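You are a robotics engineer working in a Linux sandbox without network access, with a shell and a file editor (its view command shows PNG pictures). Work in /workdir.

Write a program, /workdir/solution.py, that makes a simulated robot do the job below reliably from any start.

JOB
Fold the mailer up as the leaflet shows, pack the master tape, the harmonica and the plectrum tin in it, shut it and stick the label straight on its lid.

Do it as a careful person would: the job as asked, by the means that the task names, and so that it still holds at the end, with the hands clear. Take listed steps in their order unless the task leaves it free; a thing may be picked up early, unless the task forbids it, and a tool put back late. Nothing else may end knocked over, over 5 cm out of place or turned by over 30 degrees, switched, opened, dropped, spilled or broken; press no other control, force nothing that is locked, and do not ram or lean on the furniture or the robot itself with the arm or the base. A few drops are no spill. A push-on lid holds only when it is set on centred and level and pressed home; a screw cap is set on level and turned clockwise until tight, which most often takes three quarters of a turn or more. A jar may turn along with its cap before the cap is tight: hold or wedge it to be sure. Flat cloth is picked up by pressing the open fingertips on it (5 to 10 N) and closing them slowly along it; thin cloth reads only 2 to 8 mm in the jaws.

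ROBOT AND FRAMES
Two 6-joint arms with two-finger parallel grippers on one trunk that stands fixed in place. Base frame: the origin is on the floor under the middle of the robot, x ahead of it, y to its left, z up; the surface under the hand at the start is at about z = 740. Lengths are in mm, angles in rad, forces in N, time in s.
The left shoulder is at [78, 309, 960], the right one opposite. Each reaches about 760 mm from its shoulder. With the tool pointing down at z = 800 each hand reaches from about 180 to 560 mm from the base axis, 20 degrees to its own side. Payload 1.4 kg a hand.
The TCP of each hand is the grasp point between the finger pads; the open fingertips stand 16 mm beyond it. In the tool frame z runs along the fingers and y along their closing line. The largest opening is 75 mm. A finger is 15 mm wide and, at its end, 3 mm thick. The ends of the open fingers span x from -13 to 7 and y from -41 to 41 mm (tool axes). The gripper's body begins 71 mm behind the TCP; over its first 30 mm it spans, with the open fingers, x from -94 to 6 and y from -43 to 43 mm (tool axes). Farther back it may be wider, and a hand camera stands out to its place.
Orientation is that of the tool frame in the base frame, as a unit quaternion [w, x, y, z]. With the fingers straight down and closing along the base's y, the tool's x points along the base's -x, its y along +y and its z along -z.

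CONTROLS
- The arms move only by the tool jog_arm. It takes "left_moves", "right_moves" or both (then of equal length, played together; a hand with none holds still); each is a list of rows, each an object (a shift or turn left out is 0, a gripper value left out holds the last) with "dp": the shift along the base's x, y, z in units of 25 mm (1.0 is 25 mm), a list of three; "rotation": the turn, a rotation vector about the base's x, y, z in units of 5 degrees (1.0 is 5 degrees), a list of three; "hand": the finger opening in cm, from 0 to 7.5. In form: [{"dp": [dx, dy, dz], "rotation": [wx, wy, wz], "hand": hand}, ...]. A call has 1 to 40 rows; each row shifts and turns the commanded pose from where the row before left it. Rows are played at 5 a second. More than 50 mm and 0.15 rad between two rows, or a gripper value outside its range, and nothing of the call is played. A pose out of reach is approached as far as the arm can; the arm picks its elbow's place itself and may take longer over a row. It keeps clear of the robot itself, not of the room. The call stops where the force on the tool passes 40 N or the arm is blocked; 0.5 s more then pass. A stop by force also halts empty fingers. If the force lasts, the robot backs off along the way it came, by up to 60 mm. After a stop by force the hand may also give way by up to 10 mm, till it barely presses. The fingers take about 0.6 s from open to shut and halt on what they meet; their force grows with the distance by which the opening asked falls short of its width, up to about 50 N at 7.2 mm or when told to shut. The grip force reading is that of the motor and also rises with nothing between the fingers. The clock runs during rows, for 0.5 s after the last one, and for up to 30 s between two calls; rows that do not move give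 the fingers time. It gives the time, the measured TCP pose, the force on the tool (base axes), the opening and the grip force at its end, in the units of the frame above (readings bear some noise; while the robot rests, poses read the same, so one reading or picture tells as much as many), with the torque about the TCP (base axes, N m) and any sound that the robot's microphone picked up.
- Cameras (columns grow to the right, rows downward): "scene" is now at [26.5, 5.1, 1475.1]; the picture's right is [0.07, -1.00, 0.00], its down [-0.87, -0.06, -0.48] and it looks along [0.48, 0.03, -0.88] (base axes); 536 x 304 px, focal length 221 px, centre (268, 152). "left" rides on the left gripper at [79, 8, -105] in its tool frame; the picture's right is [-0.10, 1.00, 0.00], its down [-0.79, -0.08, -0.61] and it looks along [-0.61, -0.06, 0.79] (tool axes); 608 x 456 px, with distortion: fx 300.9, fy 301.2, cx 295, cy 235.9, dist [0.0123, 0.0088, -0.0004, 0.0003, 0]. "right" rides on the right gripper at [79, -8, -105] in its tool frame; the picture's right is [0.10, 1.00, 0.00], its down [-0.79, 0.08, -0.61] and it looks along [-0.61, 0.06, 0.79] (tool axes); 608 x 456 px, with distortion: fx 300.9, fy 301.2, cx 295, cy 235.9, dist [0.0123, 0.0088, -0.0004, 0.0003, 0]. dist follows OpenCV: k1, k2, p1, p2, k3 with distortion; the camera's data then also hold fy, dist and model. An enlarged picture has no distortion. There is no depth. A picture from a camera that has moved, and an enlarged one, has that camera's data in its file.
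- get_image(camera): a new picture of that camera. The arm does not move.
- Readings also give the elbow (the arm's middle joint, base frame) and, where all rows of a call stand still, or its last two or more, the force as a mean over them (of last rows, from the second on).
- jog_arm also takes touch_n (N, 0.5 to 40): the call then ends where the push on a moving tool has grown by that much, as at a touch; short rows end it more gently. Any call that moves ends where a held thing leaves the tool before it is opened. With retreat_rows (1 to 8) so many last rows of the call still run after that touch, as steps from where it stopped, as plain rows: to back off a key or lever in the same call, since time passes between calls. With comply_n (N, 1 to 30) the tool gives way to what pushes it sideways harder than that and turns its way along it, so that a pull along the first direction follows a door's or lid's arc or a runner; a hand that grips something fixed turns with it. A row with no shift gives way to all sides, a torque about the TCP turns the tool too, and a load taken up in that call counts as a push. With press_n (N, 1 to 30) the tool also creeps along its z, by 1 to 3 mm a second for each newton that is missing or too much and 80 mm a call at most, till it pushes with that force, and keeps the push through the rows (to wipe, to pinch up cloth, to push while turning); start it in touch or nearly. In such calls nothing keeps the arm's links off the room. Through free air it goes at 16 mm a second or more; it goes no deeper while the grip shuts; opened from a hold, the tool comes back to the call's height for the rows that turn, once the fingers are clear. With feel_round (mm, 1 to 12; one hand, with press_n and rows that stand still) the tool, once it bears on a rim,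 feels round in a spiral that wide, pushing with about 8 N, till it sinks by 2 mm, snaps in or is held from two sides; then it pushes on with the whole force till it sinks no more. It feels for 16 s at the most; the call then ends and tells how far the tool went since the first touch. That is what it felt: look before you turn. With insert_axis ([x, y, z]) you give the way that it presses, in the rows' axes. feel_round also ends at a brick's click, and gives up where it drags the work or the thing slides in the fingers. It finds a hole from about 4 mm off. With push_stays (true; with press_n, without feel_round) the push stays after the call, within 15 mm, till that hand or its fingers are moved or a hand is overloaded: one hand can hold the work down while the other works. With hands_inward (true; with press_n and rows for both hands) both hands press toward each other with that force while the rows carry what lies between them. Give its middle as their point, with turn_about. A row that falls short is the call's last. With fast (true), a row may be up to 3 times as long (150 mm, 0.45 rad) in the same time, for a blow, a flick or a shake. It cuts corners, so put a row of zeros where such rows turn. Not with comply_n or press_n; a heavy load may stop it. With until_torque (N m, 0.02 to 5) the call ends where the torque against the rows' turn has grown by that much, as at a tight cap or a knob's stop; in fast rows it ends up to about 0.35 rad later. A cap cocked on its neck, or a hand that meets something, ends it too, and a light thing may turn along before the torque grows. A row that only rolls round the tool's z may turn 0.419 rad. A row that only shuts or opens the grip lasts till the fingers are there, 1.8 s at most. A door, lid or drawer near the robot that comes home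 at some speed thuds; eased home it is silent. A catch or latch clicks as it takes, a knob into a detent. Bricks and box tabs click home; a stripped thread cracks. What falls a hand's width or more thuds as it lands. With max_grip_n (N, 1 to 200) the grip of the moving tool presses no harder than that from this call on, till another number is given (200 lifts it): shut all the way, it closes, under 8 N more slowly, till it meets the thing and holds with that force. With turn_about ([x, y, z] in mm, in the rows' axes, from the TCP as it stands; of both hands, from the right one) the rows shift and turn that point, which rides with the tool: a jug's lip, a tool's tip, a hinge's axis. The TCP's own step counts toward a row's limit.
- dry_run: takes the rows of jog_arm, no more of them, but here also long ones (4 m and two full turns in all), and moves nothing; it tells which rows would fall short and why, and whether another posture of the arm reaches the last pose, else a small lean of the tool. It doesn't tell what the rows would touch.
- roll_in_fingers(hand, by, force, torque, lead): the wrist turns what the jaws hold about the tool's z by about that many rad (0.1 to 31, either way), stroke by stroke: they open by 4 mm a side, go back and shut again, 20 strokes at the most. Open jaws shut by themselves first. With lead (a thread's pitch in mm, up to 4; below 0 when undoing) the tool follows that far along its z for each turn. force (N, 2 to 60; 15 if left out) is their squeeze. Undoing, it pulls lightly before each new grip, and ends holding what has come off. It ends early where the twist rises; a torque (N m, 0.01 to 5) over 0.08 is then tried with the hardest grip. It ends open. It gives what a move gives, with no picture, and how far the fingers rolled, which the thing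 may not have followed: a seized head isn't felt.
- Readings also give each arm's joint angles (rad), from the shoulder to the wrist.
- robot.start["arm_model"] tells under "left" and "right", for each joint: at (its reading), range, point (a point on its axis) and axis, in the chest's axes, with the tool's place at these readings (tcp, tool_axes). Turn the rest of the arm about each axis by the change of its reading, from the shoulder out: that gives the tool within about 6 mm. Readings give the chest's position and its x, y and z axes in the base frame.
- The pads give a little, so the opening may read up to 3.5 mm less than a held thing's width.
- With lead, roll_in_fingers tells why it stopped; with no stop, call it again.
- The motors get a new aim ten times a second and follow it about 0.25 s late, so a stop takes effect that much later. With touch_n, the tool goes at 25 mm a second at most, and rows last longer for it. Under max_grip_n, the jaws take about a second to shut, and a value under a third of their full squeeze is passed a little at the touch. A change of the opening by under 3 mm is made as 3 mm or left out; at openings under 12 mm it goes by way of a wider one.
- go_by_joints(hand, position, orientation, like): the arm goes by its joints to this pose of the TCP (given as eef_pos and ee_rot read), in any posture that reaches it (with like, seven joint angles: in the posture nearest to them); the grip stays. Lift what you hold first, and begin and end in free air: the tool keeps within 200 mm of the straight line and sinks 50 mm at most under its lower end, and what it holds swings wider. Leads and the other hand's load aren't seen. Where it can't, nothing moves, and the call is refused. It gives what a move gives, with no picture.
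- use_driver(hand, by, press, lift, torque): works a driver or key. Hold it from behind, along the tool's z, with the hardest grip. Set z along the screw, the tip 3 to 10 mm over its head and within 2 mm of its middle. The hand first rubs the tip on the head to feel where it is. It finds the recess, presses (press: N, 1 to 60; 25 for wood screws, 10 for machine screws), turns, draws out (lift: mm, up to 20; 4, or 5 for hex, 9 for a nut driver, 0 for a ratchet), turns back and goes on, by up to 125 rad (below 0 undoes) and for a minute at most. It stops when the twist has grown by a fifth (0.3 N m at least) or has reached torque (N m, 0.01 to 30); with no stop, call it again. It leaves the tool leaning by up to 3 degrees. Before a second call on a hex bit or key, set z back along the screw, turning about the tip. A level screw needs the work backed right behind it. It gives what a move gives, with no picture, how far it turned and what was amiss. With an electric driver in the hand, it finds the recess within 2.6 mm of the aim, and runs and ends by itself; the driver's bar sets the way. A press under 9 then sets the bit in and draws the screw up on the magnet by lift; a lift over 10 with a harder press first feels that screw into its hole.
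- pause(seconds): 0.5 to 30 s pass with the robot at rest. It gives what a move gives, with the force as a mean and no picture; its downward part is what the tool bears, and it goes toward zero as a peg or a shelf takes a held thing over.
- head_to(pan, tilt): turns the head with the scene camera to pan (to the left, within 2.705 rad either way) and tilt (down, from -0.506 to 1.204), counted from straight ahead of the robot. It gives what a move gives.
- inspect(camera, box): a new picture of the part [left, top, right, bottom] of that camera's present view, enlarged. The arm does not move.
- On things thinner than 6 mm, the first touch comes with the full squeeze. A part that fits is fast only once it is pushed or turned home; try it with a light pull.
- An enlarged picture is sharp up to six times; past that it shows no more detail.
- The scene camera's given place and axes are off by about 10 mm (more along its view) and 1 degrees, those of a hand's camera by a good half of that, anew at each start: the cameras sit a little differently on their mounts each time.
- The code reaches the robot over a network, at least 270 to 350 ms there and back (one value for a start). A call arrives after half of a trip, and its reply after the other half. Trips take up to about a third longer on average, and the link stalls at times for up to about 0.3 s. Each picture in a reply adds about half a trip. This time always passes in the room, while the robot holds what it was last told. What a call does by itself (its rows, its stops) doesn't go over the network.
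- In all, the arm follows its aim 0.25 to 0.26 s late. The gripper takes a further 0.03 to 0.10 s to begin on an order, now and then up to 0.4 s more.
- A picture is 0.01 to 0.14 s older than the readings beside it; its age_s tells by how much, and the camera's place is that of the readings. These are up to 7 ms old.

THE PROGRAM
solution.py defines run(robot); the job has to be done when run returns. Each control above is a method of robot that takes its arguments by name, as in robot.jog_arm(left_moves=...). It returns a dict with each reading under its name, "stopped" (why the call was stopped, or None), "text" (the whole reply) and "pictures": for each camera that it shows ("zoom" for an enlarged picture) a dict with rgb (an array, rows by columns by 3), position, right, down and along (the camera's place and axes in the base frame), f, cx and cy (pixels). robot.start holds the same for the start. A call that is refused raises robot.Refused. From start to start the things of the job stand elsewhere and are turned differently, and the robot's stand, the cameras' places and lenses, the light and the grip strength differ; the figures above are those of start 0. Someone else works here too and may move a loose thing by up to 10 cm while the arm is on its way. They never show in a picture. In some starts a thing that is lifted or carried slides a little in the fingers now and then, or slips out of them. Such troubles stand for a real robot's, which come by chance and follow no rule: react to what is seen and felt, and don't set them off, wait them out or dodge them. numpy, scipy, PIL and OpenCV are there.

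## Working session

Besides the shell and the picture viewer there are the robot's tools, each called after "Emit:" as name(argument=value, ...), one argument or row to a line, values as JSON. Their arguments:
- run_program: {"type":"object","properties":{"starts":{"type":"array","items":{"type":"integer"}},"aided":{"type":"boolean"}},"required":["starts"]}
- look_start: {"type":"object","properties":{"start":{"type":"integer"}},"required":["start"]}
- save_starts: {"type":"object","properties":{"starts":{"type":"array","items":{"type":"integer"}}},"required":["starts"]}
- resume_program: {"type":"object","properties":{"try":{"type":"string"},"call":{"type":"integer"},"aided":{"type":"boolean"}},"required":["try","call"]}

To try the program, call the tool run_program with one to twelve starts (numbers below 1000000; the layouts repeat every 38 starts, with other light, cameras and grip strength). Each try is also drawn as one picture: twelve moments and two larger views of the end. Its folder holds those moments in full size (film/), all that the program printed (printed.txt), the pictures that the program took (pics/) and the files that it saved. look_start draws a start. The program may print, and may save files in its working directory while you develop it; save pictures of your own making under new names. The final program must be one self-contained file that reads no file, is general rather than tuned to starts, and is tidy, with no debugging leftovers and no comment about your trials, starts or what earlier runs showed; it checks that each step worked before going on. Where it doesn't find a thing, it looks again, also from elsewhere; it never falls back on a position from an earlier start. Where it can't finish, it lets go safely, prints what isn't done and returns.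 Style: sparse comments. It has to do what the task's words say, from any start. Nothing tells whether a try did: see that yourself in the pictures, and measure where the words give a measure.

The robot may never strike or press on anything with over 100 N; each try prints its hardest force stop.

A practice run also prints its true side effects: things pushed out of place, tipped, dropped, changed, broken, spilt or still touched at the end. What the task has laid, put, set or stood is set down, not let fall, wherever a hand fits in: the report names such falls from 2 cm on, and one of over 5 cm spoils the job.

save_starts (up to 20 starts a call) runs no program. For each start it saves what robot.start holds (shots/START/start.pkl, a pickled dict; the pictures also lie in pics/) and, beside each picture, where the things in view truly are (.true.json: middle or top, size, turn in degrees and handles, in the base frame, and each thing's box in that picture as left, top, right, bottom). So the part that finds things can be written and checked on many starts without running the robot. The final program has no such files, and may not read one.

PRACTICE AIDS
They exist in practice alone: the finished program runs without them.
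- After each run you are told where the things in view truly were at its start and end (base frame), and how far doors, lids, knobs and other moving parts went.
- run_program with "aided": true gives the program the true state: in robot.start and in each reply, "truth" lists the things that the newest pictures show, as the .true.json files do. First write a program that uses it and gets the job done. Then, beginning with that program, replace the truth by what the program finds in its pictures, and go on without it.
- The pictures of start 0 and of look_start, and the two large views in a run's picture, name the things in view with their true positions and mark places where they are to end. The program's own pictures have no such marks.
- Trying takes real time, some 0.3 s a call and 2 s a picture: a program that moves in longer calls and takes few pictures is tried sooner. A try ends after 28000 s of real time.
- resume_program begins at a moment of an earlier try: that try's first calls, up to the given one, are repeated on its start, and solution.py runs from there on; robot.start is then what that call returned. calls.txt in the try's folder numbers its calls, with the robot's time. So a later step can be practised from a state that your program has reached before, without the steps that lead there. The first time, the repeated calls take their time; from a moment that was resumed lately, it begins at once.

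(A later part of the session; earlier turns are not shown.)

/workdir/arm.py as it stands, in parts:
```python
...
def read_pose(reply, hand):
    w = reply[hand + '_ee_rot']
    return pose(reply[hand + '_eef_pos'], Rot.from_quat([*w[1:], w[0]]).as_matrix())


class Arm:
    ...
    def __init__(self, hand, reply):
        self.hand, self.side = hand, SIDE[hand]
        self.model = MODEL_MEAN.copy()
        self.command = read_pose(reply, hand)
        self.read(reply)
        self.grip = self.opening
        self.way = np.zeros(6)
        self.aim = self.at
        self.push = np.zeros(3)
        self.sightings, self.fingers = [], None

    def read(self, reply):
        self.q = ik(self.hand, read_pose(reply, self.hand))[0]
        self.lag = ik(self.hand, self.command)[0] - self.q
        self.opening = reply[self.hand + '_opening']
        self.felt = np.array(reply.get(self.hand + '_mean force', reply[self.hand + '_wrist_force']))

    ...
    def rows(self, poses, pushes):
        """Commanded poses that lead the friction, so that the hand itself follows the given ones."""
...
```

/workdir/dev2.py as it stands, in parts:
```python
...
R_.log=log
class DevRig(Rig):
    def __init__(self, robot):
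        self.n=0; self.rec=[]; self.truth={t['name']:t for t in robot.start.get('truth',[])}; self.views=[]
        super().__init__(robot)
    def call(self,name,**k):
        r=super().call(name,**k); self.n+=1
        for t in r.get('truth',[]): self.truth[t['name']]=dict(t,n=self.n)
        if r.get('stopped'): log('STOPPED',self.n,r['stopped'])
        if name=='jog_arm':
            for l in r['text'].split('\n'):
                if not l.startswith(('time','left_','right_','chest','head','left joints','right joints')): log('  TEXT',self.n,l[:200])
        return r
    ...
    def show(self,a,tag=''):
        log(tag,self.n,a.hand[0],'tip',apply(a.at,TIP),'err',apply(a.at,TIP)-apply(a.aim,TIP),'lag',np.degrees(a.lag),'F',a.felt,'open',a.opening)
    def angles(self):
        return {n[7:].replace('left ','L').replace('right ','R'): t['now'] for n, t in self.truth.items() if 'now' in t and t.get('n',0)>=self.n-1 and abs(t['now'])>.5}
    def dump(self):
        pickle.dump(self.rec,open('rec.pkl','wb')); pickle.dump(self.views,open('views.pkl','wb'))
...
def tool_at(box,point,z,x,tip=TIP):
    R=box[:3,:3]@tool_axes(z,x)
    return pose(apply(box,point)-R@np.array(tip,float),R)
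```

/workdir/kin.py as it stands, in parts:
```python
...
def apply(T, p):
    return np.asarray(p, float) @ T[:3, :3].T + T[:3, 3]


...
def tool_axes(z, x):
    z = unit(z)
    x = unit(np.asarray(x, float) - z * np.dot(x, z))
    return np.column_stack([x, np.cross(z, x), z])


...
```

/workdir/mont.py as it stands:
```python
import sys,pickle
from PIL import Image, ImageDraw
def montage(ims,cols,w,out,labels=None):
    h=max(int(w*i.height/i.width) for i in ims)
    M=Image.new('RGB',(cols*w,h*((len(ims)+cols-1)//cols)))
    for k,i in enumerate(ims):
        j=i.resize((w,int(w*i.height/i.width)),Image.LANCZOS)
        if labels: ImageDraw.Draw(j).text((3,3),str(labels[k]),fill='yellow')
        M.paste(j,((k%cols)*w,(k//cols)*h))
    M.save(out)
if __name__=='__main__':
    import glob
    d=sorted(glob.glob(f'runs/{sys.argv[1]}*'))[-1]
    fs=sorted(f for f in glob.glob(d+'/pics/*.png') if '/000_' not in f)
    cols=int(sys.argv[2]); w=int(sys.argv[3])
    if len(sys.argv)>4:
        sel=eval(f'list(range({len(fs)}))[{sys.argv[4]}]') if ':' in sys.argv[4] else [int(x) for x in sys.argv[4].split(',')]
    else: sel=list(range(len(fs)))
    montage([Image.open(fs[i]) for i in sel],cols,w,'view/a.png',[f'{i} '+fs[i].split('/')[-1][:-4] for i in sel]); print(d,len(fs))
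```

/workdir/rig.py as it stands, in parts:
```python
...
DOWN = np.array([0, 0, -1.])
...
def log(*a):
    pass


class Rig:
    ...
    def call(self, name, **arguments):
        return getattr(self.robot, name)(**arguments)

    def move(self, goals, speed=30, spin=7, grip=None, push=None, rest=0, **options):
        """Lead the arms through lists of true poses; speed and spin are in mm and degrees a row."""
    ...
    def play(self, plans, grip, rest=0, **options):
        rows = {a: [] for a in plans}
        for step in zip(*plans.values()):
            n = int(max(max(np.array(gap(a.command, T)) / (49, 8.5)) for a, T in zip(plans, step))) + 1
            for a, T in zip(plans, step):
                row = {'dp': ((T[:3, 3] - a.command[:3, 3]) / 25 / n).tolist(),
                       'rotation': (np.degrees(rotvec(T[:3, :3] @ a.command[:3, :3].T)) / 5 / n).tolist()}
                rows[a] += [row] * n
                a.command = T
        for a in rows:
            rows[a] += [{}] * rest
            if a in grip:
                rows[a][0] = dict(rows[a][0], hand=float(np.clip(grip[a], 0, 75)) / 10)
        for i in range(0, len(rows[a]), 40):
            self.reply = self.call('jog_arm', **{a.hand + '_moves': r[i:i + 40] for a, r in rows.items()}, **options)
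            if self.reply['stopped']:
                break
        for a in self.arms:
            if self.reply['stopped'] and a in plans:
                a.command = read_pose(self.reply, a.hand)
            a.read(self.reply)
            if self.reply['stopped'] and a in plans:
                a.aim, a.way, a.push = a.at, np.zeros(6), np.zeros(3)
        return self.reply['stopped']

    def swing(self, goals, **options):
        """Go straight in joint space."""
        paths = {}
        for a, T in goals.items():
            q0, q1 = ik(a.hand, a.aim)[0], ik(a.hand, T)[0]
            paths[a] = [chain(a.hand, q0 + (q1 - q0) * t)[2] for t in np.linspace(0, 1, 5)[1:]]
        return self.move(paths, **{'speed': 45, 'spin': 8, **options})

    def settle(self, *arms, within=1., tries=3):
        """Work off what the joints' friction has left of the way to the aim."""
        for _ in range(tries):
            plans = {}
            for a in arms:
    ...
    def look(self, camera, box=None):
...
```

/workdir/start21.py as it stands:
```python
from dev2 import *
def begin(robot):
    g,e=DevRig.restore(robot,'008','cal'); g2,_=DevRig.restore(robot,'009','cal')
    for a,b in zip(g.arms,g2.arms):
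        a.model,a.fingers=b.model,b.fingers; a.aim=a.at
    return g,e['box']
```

```bash
cd /workdir && python3 - <<'E'
s=open('rig.py').read()
old=s[s.index("        for i in range(0, len(rows[a]), 40):"):s.index("    def swing(")]
new='''        for i in range(0, len(rows[a]), 40):
            self.reply = self.call('jog_arm', **{a.hand + '_moves': r[i:i + 40] for a, r in rows.items()}, **options)
            short = [a for a in plans if a.hand + ' hand out of reach' in self.reply['text']]
            if self.reply['stopped'] or short:
                break
        for a in self.arms:
            lost = a in short or (self.reply['stopped'] and a in plans)
            if lost:
                a.command, a.lost = read_pose(self.reply, a.hand), True
            a.read(self.reply)
            if lost:
                a.aim, a.way, a.push = a.at, np.zeros(6), np.zeros(3)
        return self.reply['stopped'] or (short and 'short')

    def resync(self, a):
        """In free air: give the arm an absolute aim, so that its commanded pose is known again."""
        T = read_pose(self.reply, a.hand)
        x, y, z, w = Rot.from_matrix(T[:3, :3]).as_quat()
        self.reply = self.call('go_by_joints', hand=a.hand, position=T[:3, 3].tolist(), orientation=[w, x, y, z],
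                               like=list(self.reply[a.hand + '_joint angles']))
        a.command, a.lost = T, False
        a.read(self.reply)

'''
s=s.replace(old,new)
open('rig.py','w').write(s)
s=open('arm.py').read()
s=s.replace("        self.sightings, self.fingers = [], None\n","        self.sightings, self.fingers, self.lost = [], None, False\n")
open('arm.py','w').write(s)
s=open('start21.py').read()
s=s.replace("a.aim=a.at","a.aim=a.at; a.lost=False")
open('start21.py','w').write(s)
s=open('dev2.py').read()
s=s.replace("""not l.startswith(('time',""","""not l.startswith(('truth','time',""")
open('dev2.py','w').write(s)
E
cat > solution.py <<'E'
import sys
sys.path.insert(0,'/workdir')
from start21 import *
def run(robot):
    g,box=begin(robot); L,R=g.arms
    try:
        B=box[:3,:3]
        zl=(np.sin(.2),0,-np.cos(.2))
        H=lambda z:tool_at(box,(20,0,z),zl,(0,-1,0),(1,0,16))
        g.swing({L:H(60),R:tool_at(box,(236,0,50),DOWN,(0,-1,0))},grip={R:0})
        g.move({L:[H(10),H(1)]},speed=6,rest=1)
        g.move({},push={L:B@(2,0,-16)},rest=1)
        g.show(R,'before'); g.resync(R); g.show(R,'after'); log(g.reply['text'])
        for face,tilt,N,speed in (('y',0,4,8),('y',-8,4,8),('y',-8,2,8),('y',-16,4,8),('y',-8,7,8),('x',0,4,8),('x',-8,4,8),('y',-8,4,2),('s',35,4,8)):
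            Rm=ry(np.radians(tilt))
            x={'y':(0,-1,0),'x':(-1,0,0),'s':(0,-1,0)}[face]
            if face=='s': continue
            R0=tool_axes(Rm@DOWN,Rm@x)
            P=(1,2.3*np.sign(-R0[0,1]),16) if face=='y' else (6,0,16)
            S=lambda X,z:tool_at(box,(X,0,z),Rm@DOWN,Rm@x,P)
            def st(tag):
                log(tag,g.n,'corner',apply(inv(box)@R.at,P),'lag',np.degrees(R.lag),'F',B.T@R.felt,'truth' in g.reply and len(g.reply['truth']))
            log('TRIAL',face,tilt,N,speed,'tool z',Rm@DOWN,g.truth['mailer']['centre'],g.truth['mailer']['yaw'])
            g.move({R:S(234,25)},push={R:(0,0,0)})
            g.move({R:[S(234,10),S(234,-2)]},speed=5,rest=1); st('a')
            g.move({R:S(228,-2)},push={R:B@(-4,0,-1)},rest=2); st(f'push')
            X=apply(inv(box)@R.at,P)[0]
            g.move({R:S(X,-2)},push={R:B@(-N,0,-1)},rest=1); st(f'push')
            g.move({R:[S(X,4),S(X-1,14)]},push={R:B@(-N,0,0)},speed=speed); st('up')
            g.look('right'); log(g.angles())
            if g.truth.get('mailer right outer wall',{}).get('now',0)>2 or g.truth.get('mailer right inner wall',{}).get('now',0)>2:
                g.call('pause',seconds=2); g.look('right'); log(g.angles())
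                g.move({R:S(X+15,14)},push={R:(0,0,0)}); g.look('right'); log('released',g.angles())
    finally: g.dump()
E
```

```text
(no output)
```

Emit:
resume_program(
  try="008_start21",
  call=48,
  aided=true,
)

```text
start 21: the program ran to its end; ended at 191 s after 72 calls; force stops 0; side effects: post box is still touched; picture: runs/014_start21/film.png
truly, at the start (base frame, mm): mailer middle [402.0, -11.0, 741.0], turned -102.0 degrees; master tape middle [550.0, -368.0, 752.0], turned 83.0 degrees; mailer inside top [406.0, -12.0, 743.0], turned -102.0 degrees; harmonica middle [455.0, -352.0, 753.0], turned 76.0 degrees; plectrum tin middle [369.0, -336.0, 752.0], turned 86.0 degrees; label middle [439.0, 334.0, 815.0], turned -97.0 degrees; label feeder middle [476.0, 329.0, 777.0], turned -97.0 degrees; mailer left inner wall middle [443.0, 181.0, 741.0], turned to 0.0 degrees (shut 90.0, open 0.0); purple post tray middle [463.0, -353.0, 746.0], turned 80.0 degrees; mailer left wall top middle [435.0, 144.0, 741.0], turned to 0.0 degrees (shut 90.0, open 0.0); mailer left front ear middle [335.0, 111.0, 741.0], turned to -0.0 degrees (shut 90.0, open 0.0); mailer left outer wall middle [427.0, 106.0, 741.0], turned to -0.0 degrees (shut 90.0, open 0.0); mailer right inner wall middle [362.0, -203.0, 741.0], turned to 0.0 degrees (shut 90.0, open 0.0); mailer front wall middle [313.0, 8.0, 741.0], turned to 0.0 degrees (shut 90.0, open 0.0); mailer left back ear middle [513.0, 74.0, 741.0], turned to 0.0 degrees (shut 90.0, open 0.0)
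truly, at the end (base frame, mm): mailer middle [402.0, -11.0, 741.0], turned -102.0 degrees; master tape middle [550.0, -368.0, 752.0], turned 83.0 degrees; mailer inside top [406.0, -11.0, 743.0], turned -102.0 degrees; harmonica middle [455.0, -352.0, 753.0], turned 76.0 degrees; plectrum tin middle [369.0, -336.0, 752.0], turned 86.0 degrees; label middle [439.0, 334.0, 815.0], turned -97.0 degrees; mailer right inner wall middle [363.0, -203.0, 742.0], turned to 0.6 degrees (shut 90.0, open 0.0); mailer right wall top middle [370.0, -165.0, 742.0], turned to 0.5 degrees (shut 90.0, open 0.0); mailer front wall middle [313.0, 8.0, 741.0], turned to 0.0 degrees (shut 90.0, open 0.0); mailer back wall middle [493.0, -29.0, 741.0], turned to 0.0 degrees (shut 90.0, open 0.0); mailer right outer wall middle [378.0, -127.0, 741.0], turned to 0.0 degrees (shut 90.0, open 0.0); mailer right front ear middle [292.0, -95.0, 742.0], turned to 0.0 degrees (shut 90.0, open 0.0); mailer right back ear middle [470.0, -132.0, 742.0], turned to 0.0 degrees (shut 90.0, open 0.0); mailer left outer wall middle [427.0, 106.0, 742.0], turned to 0.0 degrees (shut 90.0, open 0.0); mailer left front ear middle [335.0, 111.0, 742.0], turned to 0.0 degrees (shut 90.0, open 0.0); mailer left back ear middle [513.0, 74.0, 742.0], turned to 0.0 degrees (shut 90.0, open 0.0)
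truly, parts that move: mailer left inner wall turns from 90 (shut) to 0 (open) degrees: 0 at the start, 0 to 0 on the way, 0 at the end; mailer left wall top turns from 90 (shut) to 0 (open) degrees: 0 at the start, 0 to 0 on the way, -0 at the end; mailer left front ear turns from 90 (shut) to 0 (open) degrees: -0 at the start, -0 to -0 on the way, 0 at the end; mailer left outer wall turns from 90 (shut) to 0 (open) degrees: -0 at the start, -0 to -0 on the way, 0 at the end; mailer right inner wall turns from 90 (shut) to 0 (open) degrees: 0 at the start, 0 to 7.1 on the way, 0.6 at the end; mailer front wall turns from 90 (shut) to 0 (open) degrees: 0 at the start, 0 to 0 on the way, 0 at the end; mailer left back ear turns from 90 (shut) to 0 (open) degrees: 0 at the start, 0 to 0 on the way, 0 at the end; mailer right wall top turns from 90 (shut) to 0 (open) degrees: 0 at the start, 0 to 6.9 on the way, 0.5 at the end
```

```bash
cd /workdir && cat runs/014*/log.txt | cut -c1-220
```

```text
before 51 r tip [ 357.9 -244.2  786.7] err [-3.3  0.6 -3.3] lag [ 0.3  0.9  0.4 -0.4 -0.5  0.5] F [ 0.1 -0.5  0.8] open 0.0
after 52 r tip [ 356.6 -244.5  786.3] err [-4.6  0.2 -3.7] lag [ 0.1  0.1 -0.  -0.1 -0.1  0.1] F [-0.4 -0.3  0. ] open 0.0
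time: 95.3
left_eef_pos: [393.4, -35.1, 759.7]
left_ee_rot: [-0.001, 0.103, 0.987, -0.122]
left_wrist_force: [-0.8, 2.9, 18.9]
left_ft_torque: [0.04, 0.05, 0.09]
left_opening: 0.0
left_grip_force: 41.1
left_joint angles: [0.674, 1.03, 0.0, 1.19, 0.789, 1.363, 0.478]
left_elbow: [253.0, 146.0, 1096.0]
right_eef_pos: [350.5, -241.8, 804.3]
right_ee_rot: [0.02, 0.113, 0.993, -0.005]
right_wrist_force: [-0.4, -0.3, 0.0]
right_ft_torque: [0.0, -0.02, 0.03]
right_opening: 0.0
right_grip_force: 38.2
right_joint angles: [0.154, 0.426, 0.0, 2.044, 0.639, 1.59, 0.38]
right_elbow: [187.1, -280.0, 1199.9]
chest position: [-0.1, -0.1, 960.0]
chest axes: [[1.0, 0.0, 0.0002], [0.0, 1.0, -0.0001], [-0.0002, 0.0001, 1.0]]
head pan, tilt: [0.244, 0.885]
TRIAL y 0 4 8 tool z [ 0.  0. -1.] [402.0, -11.0, 741.0] -102.0
a 54 corner [236.5  -5.   -2.8] lag [-0.3  1.3  0.4 -1.   0.7 -0.7] F [-1.   0.8  4.5] 16
push 55 corner [225.9  -3.4  -2.7] lag [ 0.9  1.3 -1.6 -2.7 -2.1  1.5] F [ 3.6 -2.7  2.7] 16
push 56 corner [225.6  -3.7  -2.6] lag [ 1.3  1.1 -1.4 -2.1 -2.3  0.6] F [ 5.  -2.3  2.8] 16
up 57 corner [224.8  -3.9  13.6] lag [ 1.2 -1.5 -1.8 -1.8 -2.6  1.7] F [ 4.2 -1.  -1.1] 16
{'Rinner wall': 3.1, 'Rwall top': 3.3, 'Router wall': 3.2}
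{'Rinner wall': 3.3, 'Rwall top': 3.4, 'Router wall': 3.2}
released {'Rinner wall': 0.8, 'Rwall top': 0.6}
TRIAL y -8 4 8 tool z [ 0.1  0.  -1. ] [402.0, -11.0, 741.0] -102.0
a 64 corner [235.4  -3.3  -2.7] lag [-0.3  1.2  0.7 -0.9  0.7  0.6] F [-0.4 -0.8  4. ] 16
push 65 corner [226.9  -2.3  -3.1] lag [ 1.   1.  -1.2 -2.8 -2.6  1.4] F [ 3.8 -2.9  1.9] 16
push 66 corner [226.8  -2.5  -2.8] lag [ 1.2 -0.5 -1.5 -3.4 -2.8  0.9] F [ 5.4 -2.5 -0.4] 16
up 67 corner [225.4  -2.6  13.4] lag [ 1.  -1.7 -1.5 -2.3 -2.8  1. ] F [ 3.8 -1.3 -1.3] 16
{'Rinner wall': 3.5, 'Rwall top': 3.7, 'Router wall': 3.4}
{'Rinner wall': 3.8, 'Rwall top': 3.9, 'Router wall': 3.4}
released {'Rinner wall': 0.7}
TRIAL y -8 2 8 tool z [ 0.1  0.  -1. ] [402.0, -11.0, 741.0] -102.0
a 74 corner [235.1  -3.5  -2.9] lag [ 0.4  1.2  0.6 -0.8 -0.5  0.4] F [1.8 0.7 5.5] 16
push 75 corner [226.2  -3.5  -2.8] lag [ 0.9  1.2 -1.5 -2.2 -3.7  1.6] F [ 4.9 -1.4  2.1] 16
push 76 corner [227.2  -3.7  -2.8] lag [ 0.7  1.4 -1.5 -1.1 -1.2  1.1] F [ 3.6 -2.7  0.5] 16
up 77 corner [219.5   7.1  14.4] lag [ 0.2 -1.1 -1.   0.8 -0.8  0.2] F [ 0.7 -0.2 -1.2] 16
{'Rinner wall': 0.7}
TRIAL y -16 4 8 tool z [ 0.3  0.  -1. ] [402.0, -11.0, 741.0] -102.0
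a 80 corner [234.5  -2.9  -2.9] lag [ 0.2  1.1  0.7 -0.8  0.5  0.3] F [0.4 1.2 4.6] 16
push 81 corner [227.3  -2.6  -2.8] lag [ 1.2  1.2 -1.5 -2.6 -3.7  1.7] F [ 5.4 -1.5  2.2] 16
push 82 corner [227.5  -2.5  -2.8] lag [ 1.2  1.2 -1.8 -2.5 -2.7  1.7] F [ 5.3 -2.4  1.2] 16
up 83 corner [226.2  -2.7  12.7] lag [ 1.2 -1.9 -1.5 -2.5 -2.5  1.7] F [ 4.7 -1.1 -1.3] 16
{'Rinner wall': 4.3, 'Rwall top': 4.5, 'Router wall': 2.7}
{'Rinner wall': 4.5, 'Rwall top': 4.7, 'Router wall': 2.7}
released {'Rinner wall': 0.6}
TRIAL y -8 7 8 tool z [ 0.1  0.  -1. ] [402.0, -11.0, 741.0] -102.0
a 90 corner [234.8  -3.7  -2.8] lag [-0.3  1.2  0.7 -0.9 -0.4 -0.4] F [-0.2  0.4  5.1] 16
push 91 corner [226.4  -2.8  -2.9] lag [ 1.   0.8 -0.9 -3.2 -2.7  1.7] F [ 4.5 -2.6  2.6] 16
push 92 corner [225.4  -2.9  -2.6] lag [ 1.8 -1.8 -0.7 -6.  -5.2  1.8] F [ 7.3 -0.6 -0.3] 16
up 93 corner [223.6  -2.9  12.2] lag [ 1.6 -1.9 -2.2 -3.7 -5.3  2.3] F [ 7.3 -1.7 -0.4] 16
{'Rinner wall': 6.7, 'Rwall top': 6.6}
{'Rinner wall': 7.1, 'Rwall top': 6.9}
released {}
TRIAL x 0 4 8 tool z [ 0.  0. -1.] [402.0, -11.0, 741.0] -102.0
a 100 corner [231.1  -4.1  -1.8] lag [ 0.3  1.2  0.8 -1.2  0.3  0.4] F [ 0.1 -0.3  4.2] 16
push 101 corner [225.9  -3.5  -2.3] lag [ 1.1  1.1 -1.  -2.3 -2.3  0.9] F [ 5.2 -2.5  5.7] 16
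push 102 corner [225.6  -3.5  -2.4] lag [ 1.3  0.  -1.1 -2.7 -2.5  1.1] F [ 5.2 -2.9  4. ] 16
up 103 corner [210.8   7.4  19.3] lag [ 0.2 -1.4 -0.4  0.1 -1.2  0.6] F [ 1.1 -0.8 -1.9] 16
{'Rinner wall': 0.6, 'Rwall top': 0.7}
TRIAL x -8 4 8 tool z [ 0.1  0.  -1. ] [402.0, -11.0, 741.0] -102.0
a 106 corner [235.5  -5.4  -2.6] lag [ 0.3  1.3  0.6 -1.4  0.7  0.5] F [ 1.8 -1.3  6.3] 16
push 107 corner [233.6  -6.3  -2.8] lag [ 1.5  1.1 -1.  -4.3 -3.9  1.3] F [ 6.7 -3.   6.7] 16
push 108 corner [226.7  -3.2  -2.4] lag [ 0.2 -1.4  0.5 -2.4 -2.7 -0.3] F [1.1 0.9 0.4] 16
up 109 corner [218.4   7.7  18.4] lag [ 0.4 -1.3 -0.6  0.  -0.9  0.9] F [-0.  -0.3 -1.9] 16
{'Rinner wall': 1.2, 'Rwall top': 1.1}
TRIAL y -8 4 2 tool z [ 0.1  0.  -1. ] [402.0, -11.0, 741.0] -102.0
a 112 corner [234.8  -3.5  -2.8] lag [ 0.3  1.2  0.7 -0.9 -0.7 -0.7] F [1.2 0.3 5.4] 16
push 113 corner [226.8  -3.5  -3.2] lag [ 1.2  0.9 -1.2 -3.1 -3.8  1.7] F [ 5.4 -2.4  3.6] 16
push 114 corner [227.1  -3.4  -2.4] lag [ 1.2 -1.4 -1.2 -4.1 -2.7  0.9] F [ 4.9 -2.1 -1. ] 16
up 115 corner [226.   -3.7  11.7] lag [ 1.  -1.9 -1.7 -2.  -3.   1.8] F [ 3.2 -1.1 -1. ] 16
{'Rinner wall': 3.5, 'Rwall top': 3.7, 'Router wall': 3.4}
{'Rinner wall': 3.8, 'Rwall top': 3.9, 'Router wall': 3.4}
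released {'Rinner wall': 0.7}
```

```bash
cd /workdir && cat > solution.py <<'E'
import sys
sys.path.insert(0,'/workdir')
from start21 import *
def run(robot):
    g,box=begin(robot); L,R=g.arms
    try:
        B=box[:3,:3]
        zl=(np.sin(.5),0,-np.cos(.5))
        H=lambda z:tool_at(box,(-10,0,z),zl,(0,-1,0),(1,0,16))
        g.swing({L:H(60),R:tool_at(box,(236,0,50),DOWN,(0,-1,0))},grip={R:0})
        g.move({L:[H(10),H(1)]},speed=6,rest=1)
        g.move({},push={L:B@(2,0,-16)},rest=1)
        P=(1,2.3,16)
        def S(X,z,t=0):
            Rm=ry(np.radians(t)); return tool_at(box,(X,0,z),Rm@DOWN,(0,-1,0),P)
        def arc(th,r,t): return S(83.3+r*np.cos(np.radians(th)),r*np.sin(np.radians(th)),t)
        def st(tag,pic=False):
            log(tag,g.n,'corner',apply(inv(box)@R.at,P),'F',B.T@R.felt,'hold',apply(inv(box)@L.at,TIP),g.angles())
            if pic: g.look('right'); log('    ',g.angles(),g.truth['mailer']['centre'],g.truth['mailer']['yaw'],g.truth['mailer']['tilt'])
        log('P side',S(0,0)[:3,1]@B)
        g.move({R:[S(234,10),S(234,-2)]},speed=5,rest=1); st('a')
        g.move({R:S(228,-2)},push={R:B@(-4,0,-1)},rest=2); st(f'push',1)
        X=apply(inv(box)@R.at,P)[0]
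        g.move({R:[S(X,-2),S(X,4),S(X-1,14)]},push={R:B@(-4,0,0)},speed=8); st('up')
        g.move({R:[arc(15,140,10),arc(25,138,25),arc(35,135,35)]},push={R:B@(-3,0,-.5)},speed=10); st('35',1)
        g.move({R:[S(175,65,45)]},push={R:B@(-1,0,1)},speed=10); st('in',1)
        g.move({R:[arc(30,85,55),arc(35,58,55)]},push={R:B@(0,0,0)},speed=10); st('under',1)
        g.move({R:[arc(15,58,68)]},speed=10); st('rel',1)
        for th in (60,90,110,130):
            ths=list(range(30,th+1,10))
            g.move({R:[arc(t,55,max(45,90-t+5)) for t in ths]},speed=10,rest=1); st(f'fold{th}',1)
            g.move({R:[arc(t,55,max(45,90-t+5)) for t in ths[::-1]]},speed=15,rest=1); st(f'rel{th}',1)
        g.call('pause',seconds=10); st('later',1)
        g.call('pause',seconds=30); st('later',1)
    finally: g.dump()
E
```

```text
(no output)
```

Emit:
resume_program(
  try="008_start21",
  call=48,
  aided=true,
)

```text
start 21: the program ran to its end; ended at 181 s after 35 calls; force stops 0; side effects: post box is still touched; picture: runs/015_start21/film.png
truly, at the start (base frame, mm): mailer middle [402.0, -11.0, 741.0], turned -102.0 degrees; master tape middle [550.0, -368.0, 752.0], turned 83.0 degrees; mailer inside top [406.0, -12.0, 743.0], turned -102.0 degrees; harmonica middle [455.0, -352.0, 753.0], turned 76.0 degrees; plectrum tin middle [369.0, -336.0, 752.0], turned 86.0 degrees; label middle [439.0, 334.0, 815.0], turned -97.0 degrees; label feeder middle [476.0, 329.0, 777.0], turned -97.0 degrees; mailer left inner wall middle [443.0, 181.0, 741.0], turned to 0.0 degrees (shut 90.0, open 0.0); purple post tray middle [463.0, -353.0, 746.0], turned 80.0 degrees; mailer left wall top middle [435.0, 144.0, 741.0], turned to 0.0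 degrees (shut 90.0, open 0.0); mailer left front ear middle [335.0, 111.0, 741.0], turned to -0.0 degrees (shut 90.0, open 0.0); mailer left outer wall middle [427.0, 106.0, 741.0], turned to -0.0 degrees (shut 90.0, open 0.0); mailer right inner wall middle [362.0, -203.0, 741.0], turned to 0.0 degrees (shut 90.0, open 0.0); mailer front wall middle [313.0, 8.0, 741.0], turned to 0.0 degrees (shut 90.0, open 0.0); mailer left back ear middle [513.0, 74.0, 741.0], turned to 0.0 degrees (shut 90.0, open 0.0)
truly, at the end (base frame, mm): mailer middle [402.0, -11.0, 741.0], turned -102.0 degrees; master tape middle [550.0, -368.0, 752.0], turned 83.0 degrees; mailer inside top [406.0, -12.0, 743.0], turned -102.0 degrees; harmonica middle [455.0, -352.0, 753.0], turned 76.0 degrees; plectrum tin middle [369.0, -336.0, 752.0], turned 86.0 degrees; label middle [439.0, 334.0, 815.0], turned -97.0 degrees; mailer right wall top middle [370.0, -166.0, 742.0], turned to -0.4 degrees (shut 90.0, open 0.0); mailer right outer wall middle [378.0, -128.0, 742.0], turned to 0.4 degrees (shut 90.0, open 0.0); mailer right inner wall middle [362.0, -203.0, 742.0], turned to -0.4 degrees (shut 90.0, open 0.0); mailer front wall middle [313.0, 8.0, 741.0], turned to 0.0 degrees (shut 90.0, open 0.0); mailer back wall middle [493.0, -30.0, 741.0], turned to 0.0 degrees (shut 90.0, open 0.0); mailer right front ear middle [292.0, -95.0, 742.0], turned to 0.0 degrees (shut 90.0, open 0.0); mailer left outer wall middle [427.0, 105.0, 741.0], turned to 0.0 degrees (shut 90.0, open 0.0); mailer right back ear middle [469.0, -133.0, 742.0], turned to 0.0 degrees (shut 90.0, open 0.0); mailer left front ear middle [335.0, 110.0, 742.0], turned to 0.0 degrees (shut 90.0, open 0.0); mailer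 left back ear middle [513.0, 73.0, 742.0], turned to 0.0 degrees (shut 90.0, open 0.0)
truly, parts that move: mailer left inner wall turns from 90 (shut) to 0 (open) degrees: 0 at the start, 0 to 0 on the way, -0 at the end; mailer left wall top turns from 90 (shut) to 0 (open) degrees: 0 at the start, 0 to 0 on the way, -0 at the end; mailer left front ear turns from 90 (shut) to 0 (open) degrees: -0 at the start, -0 to -0 on the way, 0 at the end; mailer left outer wall turns from 90 (shut) to 0 (open) degrees: -0 at the start, -0 to -0 on the way, 0 at the end; mailer right inner wall turns from 90 (shut) to 0 (open) degrees: 0 at the start, -0.4 to 3.3 on the way, -0.4 at the end; mailer front wall turns from 90 (shut) to 0 (open) degrees: 0 at the start, 0 to 0 on the way, 0 at the end; mailer left back ear turns from 90 (shut) to 0 (open) degrees: 0 at the start, 0 to 0 on the way, 0 at the end; mailer right wall top turns from 90 (shut) to 0 (open) degrees: 0 at the start, -0.4 to 3.5 on the way, -0.4 at the end
```

```bash
cd /workdir && cat runs/015*/log.txt | cut -c1-220; python3 mont.py 015 4 380
```

```text
P side [-1.  0.  0.]
a 52 corner [236.6  -3.3  -2.6] F [-0.5 -0.   3.7] hold [-11.   -2.4  -1.9] {}
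push 53 corner [226.   -3.3  -2.9] F [ 3.8 -2.5  3.4] hold [-11.1  -2.5  -2. ] {}
     {} [402.0, -11.0, 741.0] -102.0 0
up 55 corner [224.7  -3.7  13.2] F [ 5.  -1.  -1.9] hold [-11.1  -2.5  -2. ] {'Rinner wall': 3.3, 'Rwall top': 3.5, 'Router wall': 2.8}
35 56 corner [189.1  -0.8  79. ] F [-0.8  2.3 -0.5] hold [-11.1  -2.5  -1.9] {}
     {} [402.0, -11.0, 741.0] -102.0 0
in 58 corner [174.1  -3.8  65.9] F [-0.4 -0.5  1.4] hold [-11.   -2.5  -1.8] {}
     {} [402.0, -11.0, 741.0] -102.0 0
under 60 corner [133.7  -5.4  28.2] F [1.2 0.5 1.1] hold [-11.   -2.6  -1.8] {}
     {} [402.0, -11.0, 741.0] -102.0 0
rel 62 corner [141.6  -2.8   8.8] F [-0.1 -1.3  1.1] hold [-11.   -2.6  -1.8] {}
     {} [402.0, -11.0, 741.0] -102.0 0
fold60 64 corner [111.5  -0.7  49.2] F [ 1.1 -1.2 -2.7] hold [-11.   -2.5  -1.8] {}
     {} [402.0, -11.0, 741.0] -102.0 0
rel60 66 corner [133.6  -4.8  23.4] F [ 0.4 -0.1  0.5] hold [-11.   -2.4  -1.9] {}
     {} [402.0, -11.0, 741.0] -102.0 0
fold90 68 corner [83.4 -1.5 54.4] F [ 1.5 -2.   0.9] hold [-10.9  -2.6  -1.8] {}
     {} [402.0, -11.0, 741.0] -102.0 0
rel90 70 corner [133.6  -4.6  23.6] F [-0.4  0.   2.4] hold [-10.9  -2.6  -1.9] {}
     {} [402.0, -11.0, 741.0] -102.0 0
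fold110 72 corner [65. -1. 49.] F [ 0.8 -1.5  1.2] hold [-10.9  -2.6  -1.9] {}
     {} [402.0, -11.0, 741.0] -102.0 0
rel110 74 corner [132.8  -5.4  22. ] F [-0.8  0.4  0.6] hold [-10.8  -2.6  -1.9] {}
     {} [402.0, -11.0, 741.0] -102.0 0
fold130 76 corner [48.1 -2.6 40.5] F [ 1.4 -2.3  0.2] hold [-10.8  -2.5  -1.9] {}
     {} [402.0, -11.0, 741.0] -102.0 0
rel130 78 corner [133.2  -4.3  22.4] F [-0.5  0.3  1.4] hold [-10.8  -2.5  -1.9] {}
     {} [402.0, -11.0, 741.0] -102.0 0
later 80 corner [133.2  -4.3  22.4] F [-0.5  0.3  1.4] hold [-10.8  -2.5  -1.9] {}
     {} [402.0, -11.0, 741.0] -102.0 0
later 82 corner [133.2  -4.3  22.4] F [-0.5  0.3  1.4] hold [-10.8  -2.5  -1.9] {}
     {} [402.0, -11.0, 741.0] -102.0 0
runs/015_start21 15
```

```bash
cd /workdir && python3 - <<'E'
s=open('dev2.py').read()
s=s.replace("""        return {n[7:].replace('left ','L').replace('right ','R'): t['now'] for n, t in self.truth.items() if 'now' in t and t.get('n',0)>=self.n-1 and abs(t['now'])>.5}""",
"""        return ' '.join(f"{SHORT[n]}={t['now']}" for n, t in sorted(self.truth.items()) if 'now' in t and n in SHORT and t.get('n',0)>=self.n-1 and abs(t['now'])>.15)""")
s=s.replace("class DevRig","""SHORT={'mailer front wall':'front','mailer back wall':'back','mailer lid':'lid','mailer tuck flap':'tuck'}
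for s_,n_ in (('left','L'),('right','R')):
    for a_,b_ in (('outer wall','outer'),('wall top','top'),('inner wall','inner'),('front ear','fear'),('back ear','bear'),('lid wing','wing')): SHORT[f'mailer {s_} {a_}']=b_+n_
class DevRig""",1)
open('dev2.py','w').write(s)
E
cat > solution.py <<'E'
import sys
sys.path.insert(0,'/workdir')
from start21 import *
def run(robot):
    g,box=begin(robot); L,R=g.arms
    try:
        B=box[:3,:3]
        zl=(np.sin(.5),0,-np.cos(.5))
        H=lambda z:tool_at(box,(-10,0,z),zl,(0,-1,0),(1,0,16))
        g.swing({L:H(60),R:tool_at(box,(236,0,50),DOWN,(0,-1,0))},grip={R:0})
        g.move({L:[H(10),H(1)]},speed=6,rest=1)
        g.move({},push={L:B@(2,0,-16)},rest=1)
        g.look('right')
        P=[1,2.3,16]
        def S(X,z,t=0):
            Rm=ry(np.radians(t)); return tool_at(box,(X,0,z),Rm@DOWN,(0,-1,0),P)
        def arc(th,r,t): return S(83.3+r*np.cos(np.radians(th)),r*np.sin(np.radians(th)),t)
        def st(tag):
            log(tag,g.n,apply(inv(box)@R.at,P),'F',B.T@R.felt,g.angles())
        def grab(t,N=4):
            g.move({R:S(235,20,t)},push={R:(0,0,0)})
            g.move({R:[S(234,10,t),S(234,-2,t)]},speed=5,rest=1); st('a')
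            g.move({R:S(228,-2,t)},push={R:B@(-N,0,-1)},rest=2); st(f'push')
            return apply(inv(box)@R.at,P)[0]
        def lift(X,tilts,N=4,step=4):
            r=X-83.3; out=[]
            for i,t in enumerate(tilts):
                th=step*(i+1); out.append(arc(th,r-.004*th*th,t))
                g.move({R:out[-1]},push={R:B@(-N*np.cos(np.radians(th)),0,-N*np.sin(np.radians(th))*.5)},speed=8); st(f'up{th}')
                if g.truth['mailer right inner wall']['now']<1: return out,False
            return out,True
        def lower(out,X,t):
            g.move({R:out[::-1]+[S(X,0,t)]},push={R:B@(-3,0,0)},speed=8); st('low')
            g.move({R:S(X+6,0,t)},push={R:(0,0,0)},speed=8); st('free')
        log('A overhang following'); X=grab(-10); out,ok=lift(X,[-10,-14,-18,-22,-26,-30]); lower(out,X,-10)
        log('B vertical'); X=grab(0); out,ok=lift(X,[0]*7); lower(out,X,0)
        log('C small'); X=grab(-10); out,ok=lift(X,[-10,-12]); lower(out,X,-10)
        log('D pad ramp'); g.move({},grip={R:40},rest=3); P[1]=-20
        X=grab(20); out,ok=lift(X,[20]*8)
        if ok: lower(out,X,20)
    finally: g.dump()
E
```

```text
(no output)
```

Emit:
resume_program(
  try="008_start21",
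  call=48,
  aided=true,
)

```text
start 21: the program ran to its end; ended at 154 s after 43 calls; force stops 0; side effects: post box is still touched; picture: runs/016_start21/film.png
truly, at the start (base frame, mm): mailer middle [402.0, -11.0, 741.0], turned -102.0 degrees; master tape middle [550.0, -368.0, 752.0], turned 83.0 degrees; mailer inside top [406.0, -12.0, 743.0], turned -102.0 degrees; harmonica middle [455.0, -352.0, 753.0], turned 76.0 degrees; plectrum tin middle [369.0, -336.0, 752.0], turned 86.0 degrees; label middle [439.0, 334.0, 815.0], turned -97.0 degrees; label feeder middle [476.0, 329.0, 777.0], turned -97.0 degrees; mailer left inner wall middle [443.0, 181.0, 741.0], turned to 0.0 degrees (shut 90.0, open 0.0); purple post tray middle [463.0, -353.0, 746.0], turned 80.0 degrees; mailer left wall top middle [435.0, 144.0, 741.0], turned to 0.0 degrees (shut 90.0, open 0.0); mailer left front ear middle [335.0, 111.0, 741.0], turned to -0.0 degrees (shut 90.0, open 0.0); mailer left outer wall middle [427.0, 106.0, 741.0], turned to -0.0 degrees (shut 90.0, open 0.0); mailer right inner wall middle [362.0, -203.0, 741.0], turned to 0.0 degrees (shut 90.0, open 0.0); mailer front wall middle [313.0, 8.0, 741.0], turned to 0.0 degrees (shut 90.0, open 0.0); mailer left back ear middle [513.0, 74.0, 741.0], turned to 0.0 degrees (shut 90.0, open 0.0)
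truly, at the end (base frame, mm): mailer middle [403.0, -9.0, 741.0], turned -102.0 degrees; master tape middle [550.0, -375.0, 752.0], turned 87.0 degrees; mailer inside top [407.0, -10.0, 743.0], turned -102.0 degrees; harmonica middle [455.0, -364.0, 753.0], turned 79.0 degrees; plectrum tin middle [369.0, -354.0, 752.0], turned 89.0 degrees; label middle [439.0, 334.0, 815.0], turned -97.0 degrees; mailer right inner wall middle [362.0, -201.0, 744.0], turned to -0.1 degrees (shut 90.0, open 0.0); mailer front wall middle [313.0, 10.0, 742.0], turned to 0.2 degrees (shut 90.0, open 0.0); mailer back wall middle [493.0, -28.0, 741.0], turned to 0.0 degrees (shut 90.0, open 0.0); mailer left outer wall middle [428.0, 108.0, 742.0], turned to 0.3 degrees (shut 90.0, open 0.0); mailer right wall top middle [370.0, -163.0, 743.0], turned to -0.5 degrees (shut 90.0, open 0.0); mailer left front ear middle [336.0, 113.0, 742.0], turned to 0.0 degrees (shut 90.0, open 0.0); mailer left back ear middle [514.0, 75.0, 741.0], turned to 0.0 degrees (shut 90.0, open 0.0); mailer right outer wall middle [378.0, -125.0, 742.0], turned to 1.3 degrees (shut 90.0, open 0.0); mailer left wall top middle [436.0, 146.0, 742.0], turned to -0.0 degrees (shut 90.0, open 0.0); mailer right front ear middle [293.0, -93.0, 742.0], turned to 0.0 degrees (shut 90.0, open 0.0)
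truly, parts that move: mailer left inner wall turns from 90 (shut) to 0 (open) degrees: 0 at the start, 0 to 0 on the way, -0 at the end; mailer left wall top turns from 90 (shut) to 0 (open) degrees: 0 at the start, 0 to 0 on the way, -0 at the end; mailer left front ear turns from 90 (shut) to 0 (open) degrees: -0 at the start, -0 to -0 on the way, 0 at the end; mailer left outer wall turns from 90 (shut) to 0 (open) degrees: -0 at the start, -0 to 0.3 on the way, 0.3 at the end; mailer right inner wall turns from 90 (shut) to 0 (open) degrees: 0 at the start, -0.1 to 13.7 on the way, -0.1 at the end; mailer front wall turns from 90 (shut) to 0 (open) degrees: 0 at the start, 0 to 0.2 on the way, 0.2 at the end; mailer left back ear turns from 90 (shut) to 0 (open) degrees: 0 at the start, 0 to 0 on the way, 0 at the end; mailer right wall top turns from 90 (shut) to 0 (open) degrees: 0 at the start, -0.5 to 14.3 on the way, -0.5 at the end
```

```bash
cd /workdir && cat runs/016*/log.txt | cut -c1-220
```

```text
A overhang following
a 54 [236.5  -3.7  -3. ] F [-0.   0.6  3.5] 
push 55 [226.1  -3.3  -3. ] F [ 4.8 -2.   2.2] 
up4 56 [226.1  -3.3   8. ] F [ 3.3 -0.8 -1. ] innerR=2.0 outerR=2.1 topR=2.1
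up8 57 [223.9  -3.3  19.7] F [ 4.7 -2.5  1. ] innerR=5.5 outerR=3.4 topR=5.7
up12 58 [221.9  -3.3  27.9] F [ 5.1 -2.1  0.9] innerR=7.4 outerR=4.7 topR=7.7
up16 59 [218.8  -3.4  38. ] F [ 5.  -2.9  1.7] innerR=9.9 outerR=6.4 topR=10.2
up20 60 [215.1  -3.4  47. ] F [ 5.3 -2.7  1.7] innerR=11.9 outerR=8.4 topR=12.3
up24 61 [210.6  -3.4  55.9] F [ 5.3 -4.   1.1] innerR=13.7 outerR=10.6 topR=14.3
low 62 [226.5  -2.1  -1.3] F [2.  0.5 0.7] innerR=0.5 topR=0.3
free 63 [230.4  -2.8  -2.6] F [-1.5  1.7 -0.2] innerR=0.3 topR=0.2
B vertical
a 65 [235.   -3.6  -2.7] F [-0.1  1.1  5.3] innerR=0.3 topR=0.2
push 66 [225.4  -3.6  -2.7] F [ 5.  -2.1  3.1] innerR=0.3 topR=0.2
up4 67 [224.9  -4.1   9.6] F [ 4.3 -2.1 -0.9] innerR=3.1 outerR=1.8 topR=3.2
up8 68 [224.1  -4.   18.7] F [ 4.3 -1.8 -1.4] innerR=4.1 outerR=4.3 topR=4.4
up12 69 [221.7  -4.   28. ] F [ 3.  -0.6 -1.3] innerR=6.2 outerR=5.9 topR=6.6
up16 70 [219.2  -4.2  37. ] F [ 3.5 -0.7 -0.4] innerR=7.8 outerR=7.9 topR=8.4
up20 71 [215.7  -4.3  46.7] F [ 3.4 -1.  -0.8] innerR=9.8 outerR=10.1 topR=10.4
up24 72 [211.4  -4.3  55.8] F [ 2.6 -0.1 -1. ] innerR=11.8 outerR=12.0 topR=12.5
up28 73 [206.5  -4.6  63.9] F [ 3.8 -0.  -0.3] innerR=13.3 outerR=14.2 topR=14.2
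low 74 [226.3  -2.4  -2. ] F [1. 0. 1.] innerR=0.6 topR=0.4
free 75 [231.6  -0.4  -2.5] F [-1.4  2.3 -0.7] innerR=0.4 topR=0.3
C small
a 77 [235.3  -2.8  -2.8] F [0.6 0.6 4. ] innerR=0.4 topR=0.2
push 78 [226.5  -2.2  -2.9] F [ 5.1 -2.4  2.6] innerR=0.4 topR=0.2
up4 79 [225.7  -2.3   8.9] F [ 4.7 -1.6 -0.6] innerR=2.7 outerR=2.1 topR=2.8
up8 80 [224.4  -2.4  18.1] F [ 4.4 -0.9 -1.6] innerR=5.2 outerR=3.1 topR=5.4
low 81 [226.8  -1.2  -1.4] F [1.7 0.  0.7] innerR=0.9 topR=0.7
free 82 [232.   -1.8  -2.3] F [-0.7  1.9 -0.9] innerR=0.4 topR=0.3
D pad ramp
a 85 [264.2  -2.   -0.6] F [ 7.2 -0.4 10.8] innerR=5.4 topR=5.0
push 86 [261.   -2.1  -2.4] F [13.9  0.5 11.7] front=0.2 outerL=0.2 innerR=4.4 topR=4.0
up4 87 [260.7  -3.1  11.7] F [ 2.2  1.5 -1.6] front=0.2 outerL=0.2 innerR=6.1 outerR=5.3 topR=6.2
up8 88 [256.6  -3.5  25. ] F [ 2.2 -0.5 -0.5] front=0.2 outerL=0.2 innerR=7.2 outerR=9.7 topR=7.8
up12 89 [251.3  -3.3  37.9] F [ 2.6 -0.7 -1. ] front=0.2 outerL=0.2 innerR=9.3 outerR=13.2 topR=10.1
up16 90 [246.3  -3.4  48.7] F [ 0.9 -0.5 -1.6] front=0.2 outerL=0.2 innerR=10.4 outerR=16.9 topR=11.3
up20 91 [238.5   5.3  62.6] F [-0.2 -0.1 -0.8] front=0.2 outerL=0.3 outerR=1.3 topR=-0.5
```

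```bash
cd /workdir && cat > solution.py <<'E'
import sys
sys.path.insert(0,'/workdir')
from start21 import *
def run(robot):
    g,box=begin(robot); L,R=g.arms
    try:
        B=box[:3,:3]
        zl=(np.sin(.5),0,-np.cos(.5))
        H=lambda z:tool_at(box,(-20,0,z),zl,(0,-1,0),(1,0,16))
        g.swing({L:H(60),R:tool_at(box,(236,0,50),DOWN,(0,-1,0))},grip={R:0})
        g.move({L:[H(10),H(1)]},speed=6,rest=1)
        g.move({},push={L:B@(2,0,-16)},rest=1)
        g.look('right')
        P=[1,2.3,16]
        def S(X,z,t=0):
            Rm=ry(np.radians(t)); return tool_at(box,(X,0,z),Rm@DOWN,(0,-1,0),P)
        def arc(th,r,t): return S(83.3+r*np.cos(np.radians(th)),r*np.sin(np.radians(th)),t)
        def st(tag):
            log(tag,g.n,apply(inv(box)@R.at,P),'F',B.T@R.felt,g.angles())
        def grab(t,N=4):
            g.move({R:S(235,20,t)},push={R:(0,0,0)})
            g.move({R:[S(234,10,t),S(234,-2,t)]},speed=5,rest=1); st('a')
            g.move({R:S(228,-2,t)},push={R:B@(-N,0,-1)},rest=2); st(f'push')
            return apply(inv(box)@R.at,P)[0]
        X=grab(0); r=X-83.3; N=4
        for th in (8,16,24,32,40):
            g.move({R:arc(th,r-.004*th*th,0)},push={R:B@(-N*np.cos(np.radians(th)),0,-N*np.sin(np.radians(th))*.7)},speed=8); st(f'up{th}')
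        for X,z in ((180,84),(170,80),(160,76),(150,72),(135,66),(120,60),(105,55)):
            g.move({R:S(X,z,0)},push={R:B@(-3,0,-2)},speed=8); st(f'in{X}')
        g.look('scene',(200,120,400,260)); g.look('right')
        g.move({R:[S(150,55,30),S(230,55,30)]},push={R:(0,0,0)},speed=15); st('rel')
        g.call('pause',seconds=5); g.look('right'); st('later')
    finally: g.dump()
E
```

```text
(no output)
```

Emit:
resume_program(
  try="008_start21",
  call=48,
  aided=true,
)

```text
start 21: the program ran to its end; ended at 126 s after 24 calls; force stops 0; side effects: post box is still touched; picture: runs/017_start21/film.png
truly, at the start (base frame, mm): mailer middle [402.0, -11.0, 741.0], turned -102.0 degrees; master tape middle [550.0, -368.0, 752.0], turned 83.0 degrees; mailer inside top [406.0, -12.0, 743.0], turned -102.0 degrees; harmonica middle [455.0, -352.0, 753.0], turned 76.0 degrees; plectrum tin middle [369.0, -336.0, 752.0], turned 86.0 degrees; label middle [439.0, 334.0, 815.0], turned -97.0 degrees; label feeder middle [476.0, 329.0, 777.0], turned -97.0 degrees; mailer left inner wall middle [443.0, 181.0, 741.0], turned to 0.0 degrees (shut 90.0, open 0.0); purple post tray middle [463.0, -353.0, 746.0], turned 80.0 degrees; mailer left wall top middle [435.0, 144.0, 741.0], turned to 0.0 degrees (shut 90.0, open 0.0); mailer left front ear middle [335.0, 111.0, 741.0], turned to -0.0 degrees (shut 90.0, open 0.0); mailer left outer wall middle [427.0, 106.0, 741.0], turned to -0.0 degrees (shut 90.0, open 0.0); mailer right inner wall middle [362.0, -203.0, 741.0], turned to 0.0 degrees (shut 90.0, open 0.0); mailer front wall middle [313.0, 8.0, 741.0], turned to 0.0 degrees (shut 90.0, open 0.0); mailer left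 back ear middle [513.0, 74.0, 741.0], turned to 0.0 degrees (shut 90.0, open 0.0)
truly, at the end (base frame, mm): mailer middle [402.0, -11.0, 741.0], turned -102.0 degrees; master tape middle [550.0, -368.0, 752.0], turned 83.0 degrees; mailer inside top [406.0, -12.0, 743.0], turned -102.0 degrees; harmonica middle [455.0, -352.0, 753.0], turned 76.0 degrees; plectrum tin middle [369.0, -336.0, 752.0], turned 86.0 degrees; label middle [439.0, 334.0, 815.0], turned -97.0 degrees; mailer right inner wall middle [362.0, -203.0, 743.0], turned to 0.2 degrees (shut 90.0, open 0.0); mailer left outer wall middle [427.0, 105.0, 741.0], turned to 0.0 degrees (shut 90.0, open 0.0); mailer front wall middle [313.0, 8.0, 741.0], turned to 0.0 degrees (shut 90.0, open 0.0); mailer back wall middle [493.0, -30.0, 741.0], turned to 0.0 degrees (shut 90.0, open 0.0); mailer right wall top middle [370.0, -165.0, 742.0], turned to -0.1 degrees (shut 90.0, open 0.0); mailer left front ear middle [335.0, 110.0, 742.0], turned to 0.0 degrees (shut 90.0, open 0.0); mailer left back ear middle [513.0, 73.0, 742.0], turned to 0.0 degrees (shut 90.0, open 0.0); mailer left wall top middle [435.0, 144.0, 742.0], turned to -0.0 degrees (shut 90.0, open 0.0); mailer right outer wall middle [378.0, -127.0, 742.0], turned to 0.5 degrees (shut 90.0, open 0.0); mailer right front ear middle [292.0, -95.0, 742.0], turned to 0.0 degrees (shut 90.0, open 0.0)
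truly, parts that move: mailer left inner wall turns from 90 (shut) to 0 (open) degrees: 0 at the start, 0 to 0 on the way, -0 at the end; mailer left wall top turns from 90 (shut) to 0 (open) degrees: 0 at the start, 0 to 0 on the way, -0 at the end; mailer left front ear turns from 90 (shut) to 0 (open) degrees: -0 at the start, -0 to -0 on the way, 0 at the end; mailer left outer wall turns from 90 (shut) to 0 (open) degrees: -0 at the start, -0 to -0 on the way, 0 at the end; mailer right inner wall turns from 90 (shut) to 0 (open) degrees: 0 at the start, 0 to 7.6 on the way, 0.2 at the end; mailer front wall turns from 90 (shut) to 0 (open) degrees: 0 at the start, 0 to 0 on the way, 0 at the end; mailer left back ear turns from 90 (shut) to 0 (open) degrees: 0 at the start, 0 to 0 on the way, 0 at the end; mailer right wall top turns from 90 (shut) to 0 (open) degrees: 0 at the start, -0.1 to 8.1 on the way, -0.1 at the end
```

```bash
cd /workdir && cat runs/017*/log.txt | cut -c1-220
```

```text
a 54 [236.4  -4.1  -2.8] F [0.2 0.6 3.6] 
push 55 [225.8  -3.2  -2.7] F [ 4.3 -2.4  3. ] 
up8 56 [224.1  -3.6  18.6] F [ 5.2 -1.5 -0.8] innerR=3.9 outerR=4.1 topR=4.2
up16 57 [219.2  -3.8  37.6] F [ 3.7 -1.3 -0.9] innerR=7.6 outerR=8.2 topR=8.1
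up24 58 [207.8  -2.7  55.7] F [ 0.8  0.6 -1.7] innerR=0.2 outerR=1.0
up32 59 [186.9   6.6  72.1] F [ 0.5 -0.6 -1.5] innerR=0.2 outerR=0.6
up40 60 [174.    6.6  86.6] F [ 0.1  0.6 -3.5] innerR=0.2 outerR=0.6
in180 61 [168.4   2.6  80.5] F [ 2.6 -1.6 -0.4] innerR=0.2 outerR=0.6
in170 62 [155.5   3.8  77.5] F [ 1.7 -1.6 -0.2] innerR=0.2 outerR=0.5
in160 63 [146.3   4.2  73.5] F [ 2.2 -1.9  0.5] innerR=0.2 outerR=0.5
in150 64 [138.    2.1  68.7] F [ 1.4 -2.5  0.4] innerR=0.2 outerR=0.5
in135 65 [121.9   3.3  63.5] F [ 2.  -2.6  0.1] innerR=0.2 outerR=0.5
in120 66 [105.4   4.1  57.1] F [ 1.6 -2.   0. ] innerR=0.2 outerR=0.5
in105 67 [91.4  1.9 52.5] F [ 1.8 -2.9  0.6] innerR=0.2 outerR=0.5
rel 70 [231.2  -0.9  54. ] F [ 0.2 -1.1 -0.8] innerR=0.2 outerR=0.5
later 72 [231.2  -0.9  54. ] F [ 0.2 -1.1 -0.8] innerR=0.2 outerR=0.5
```

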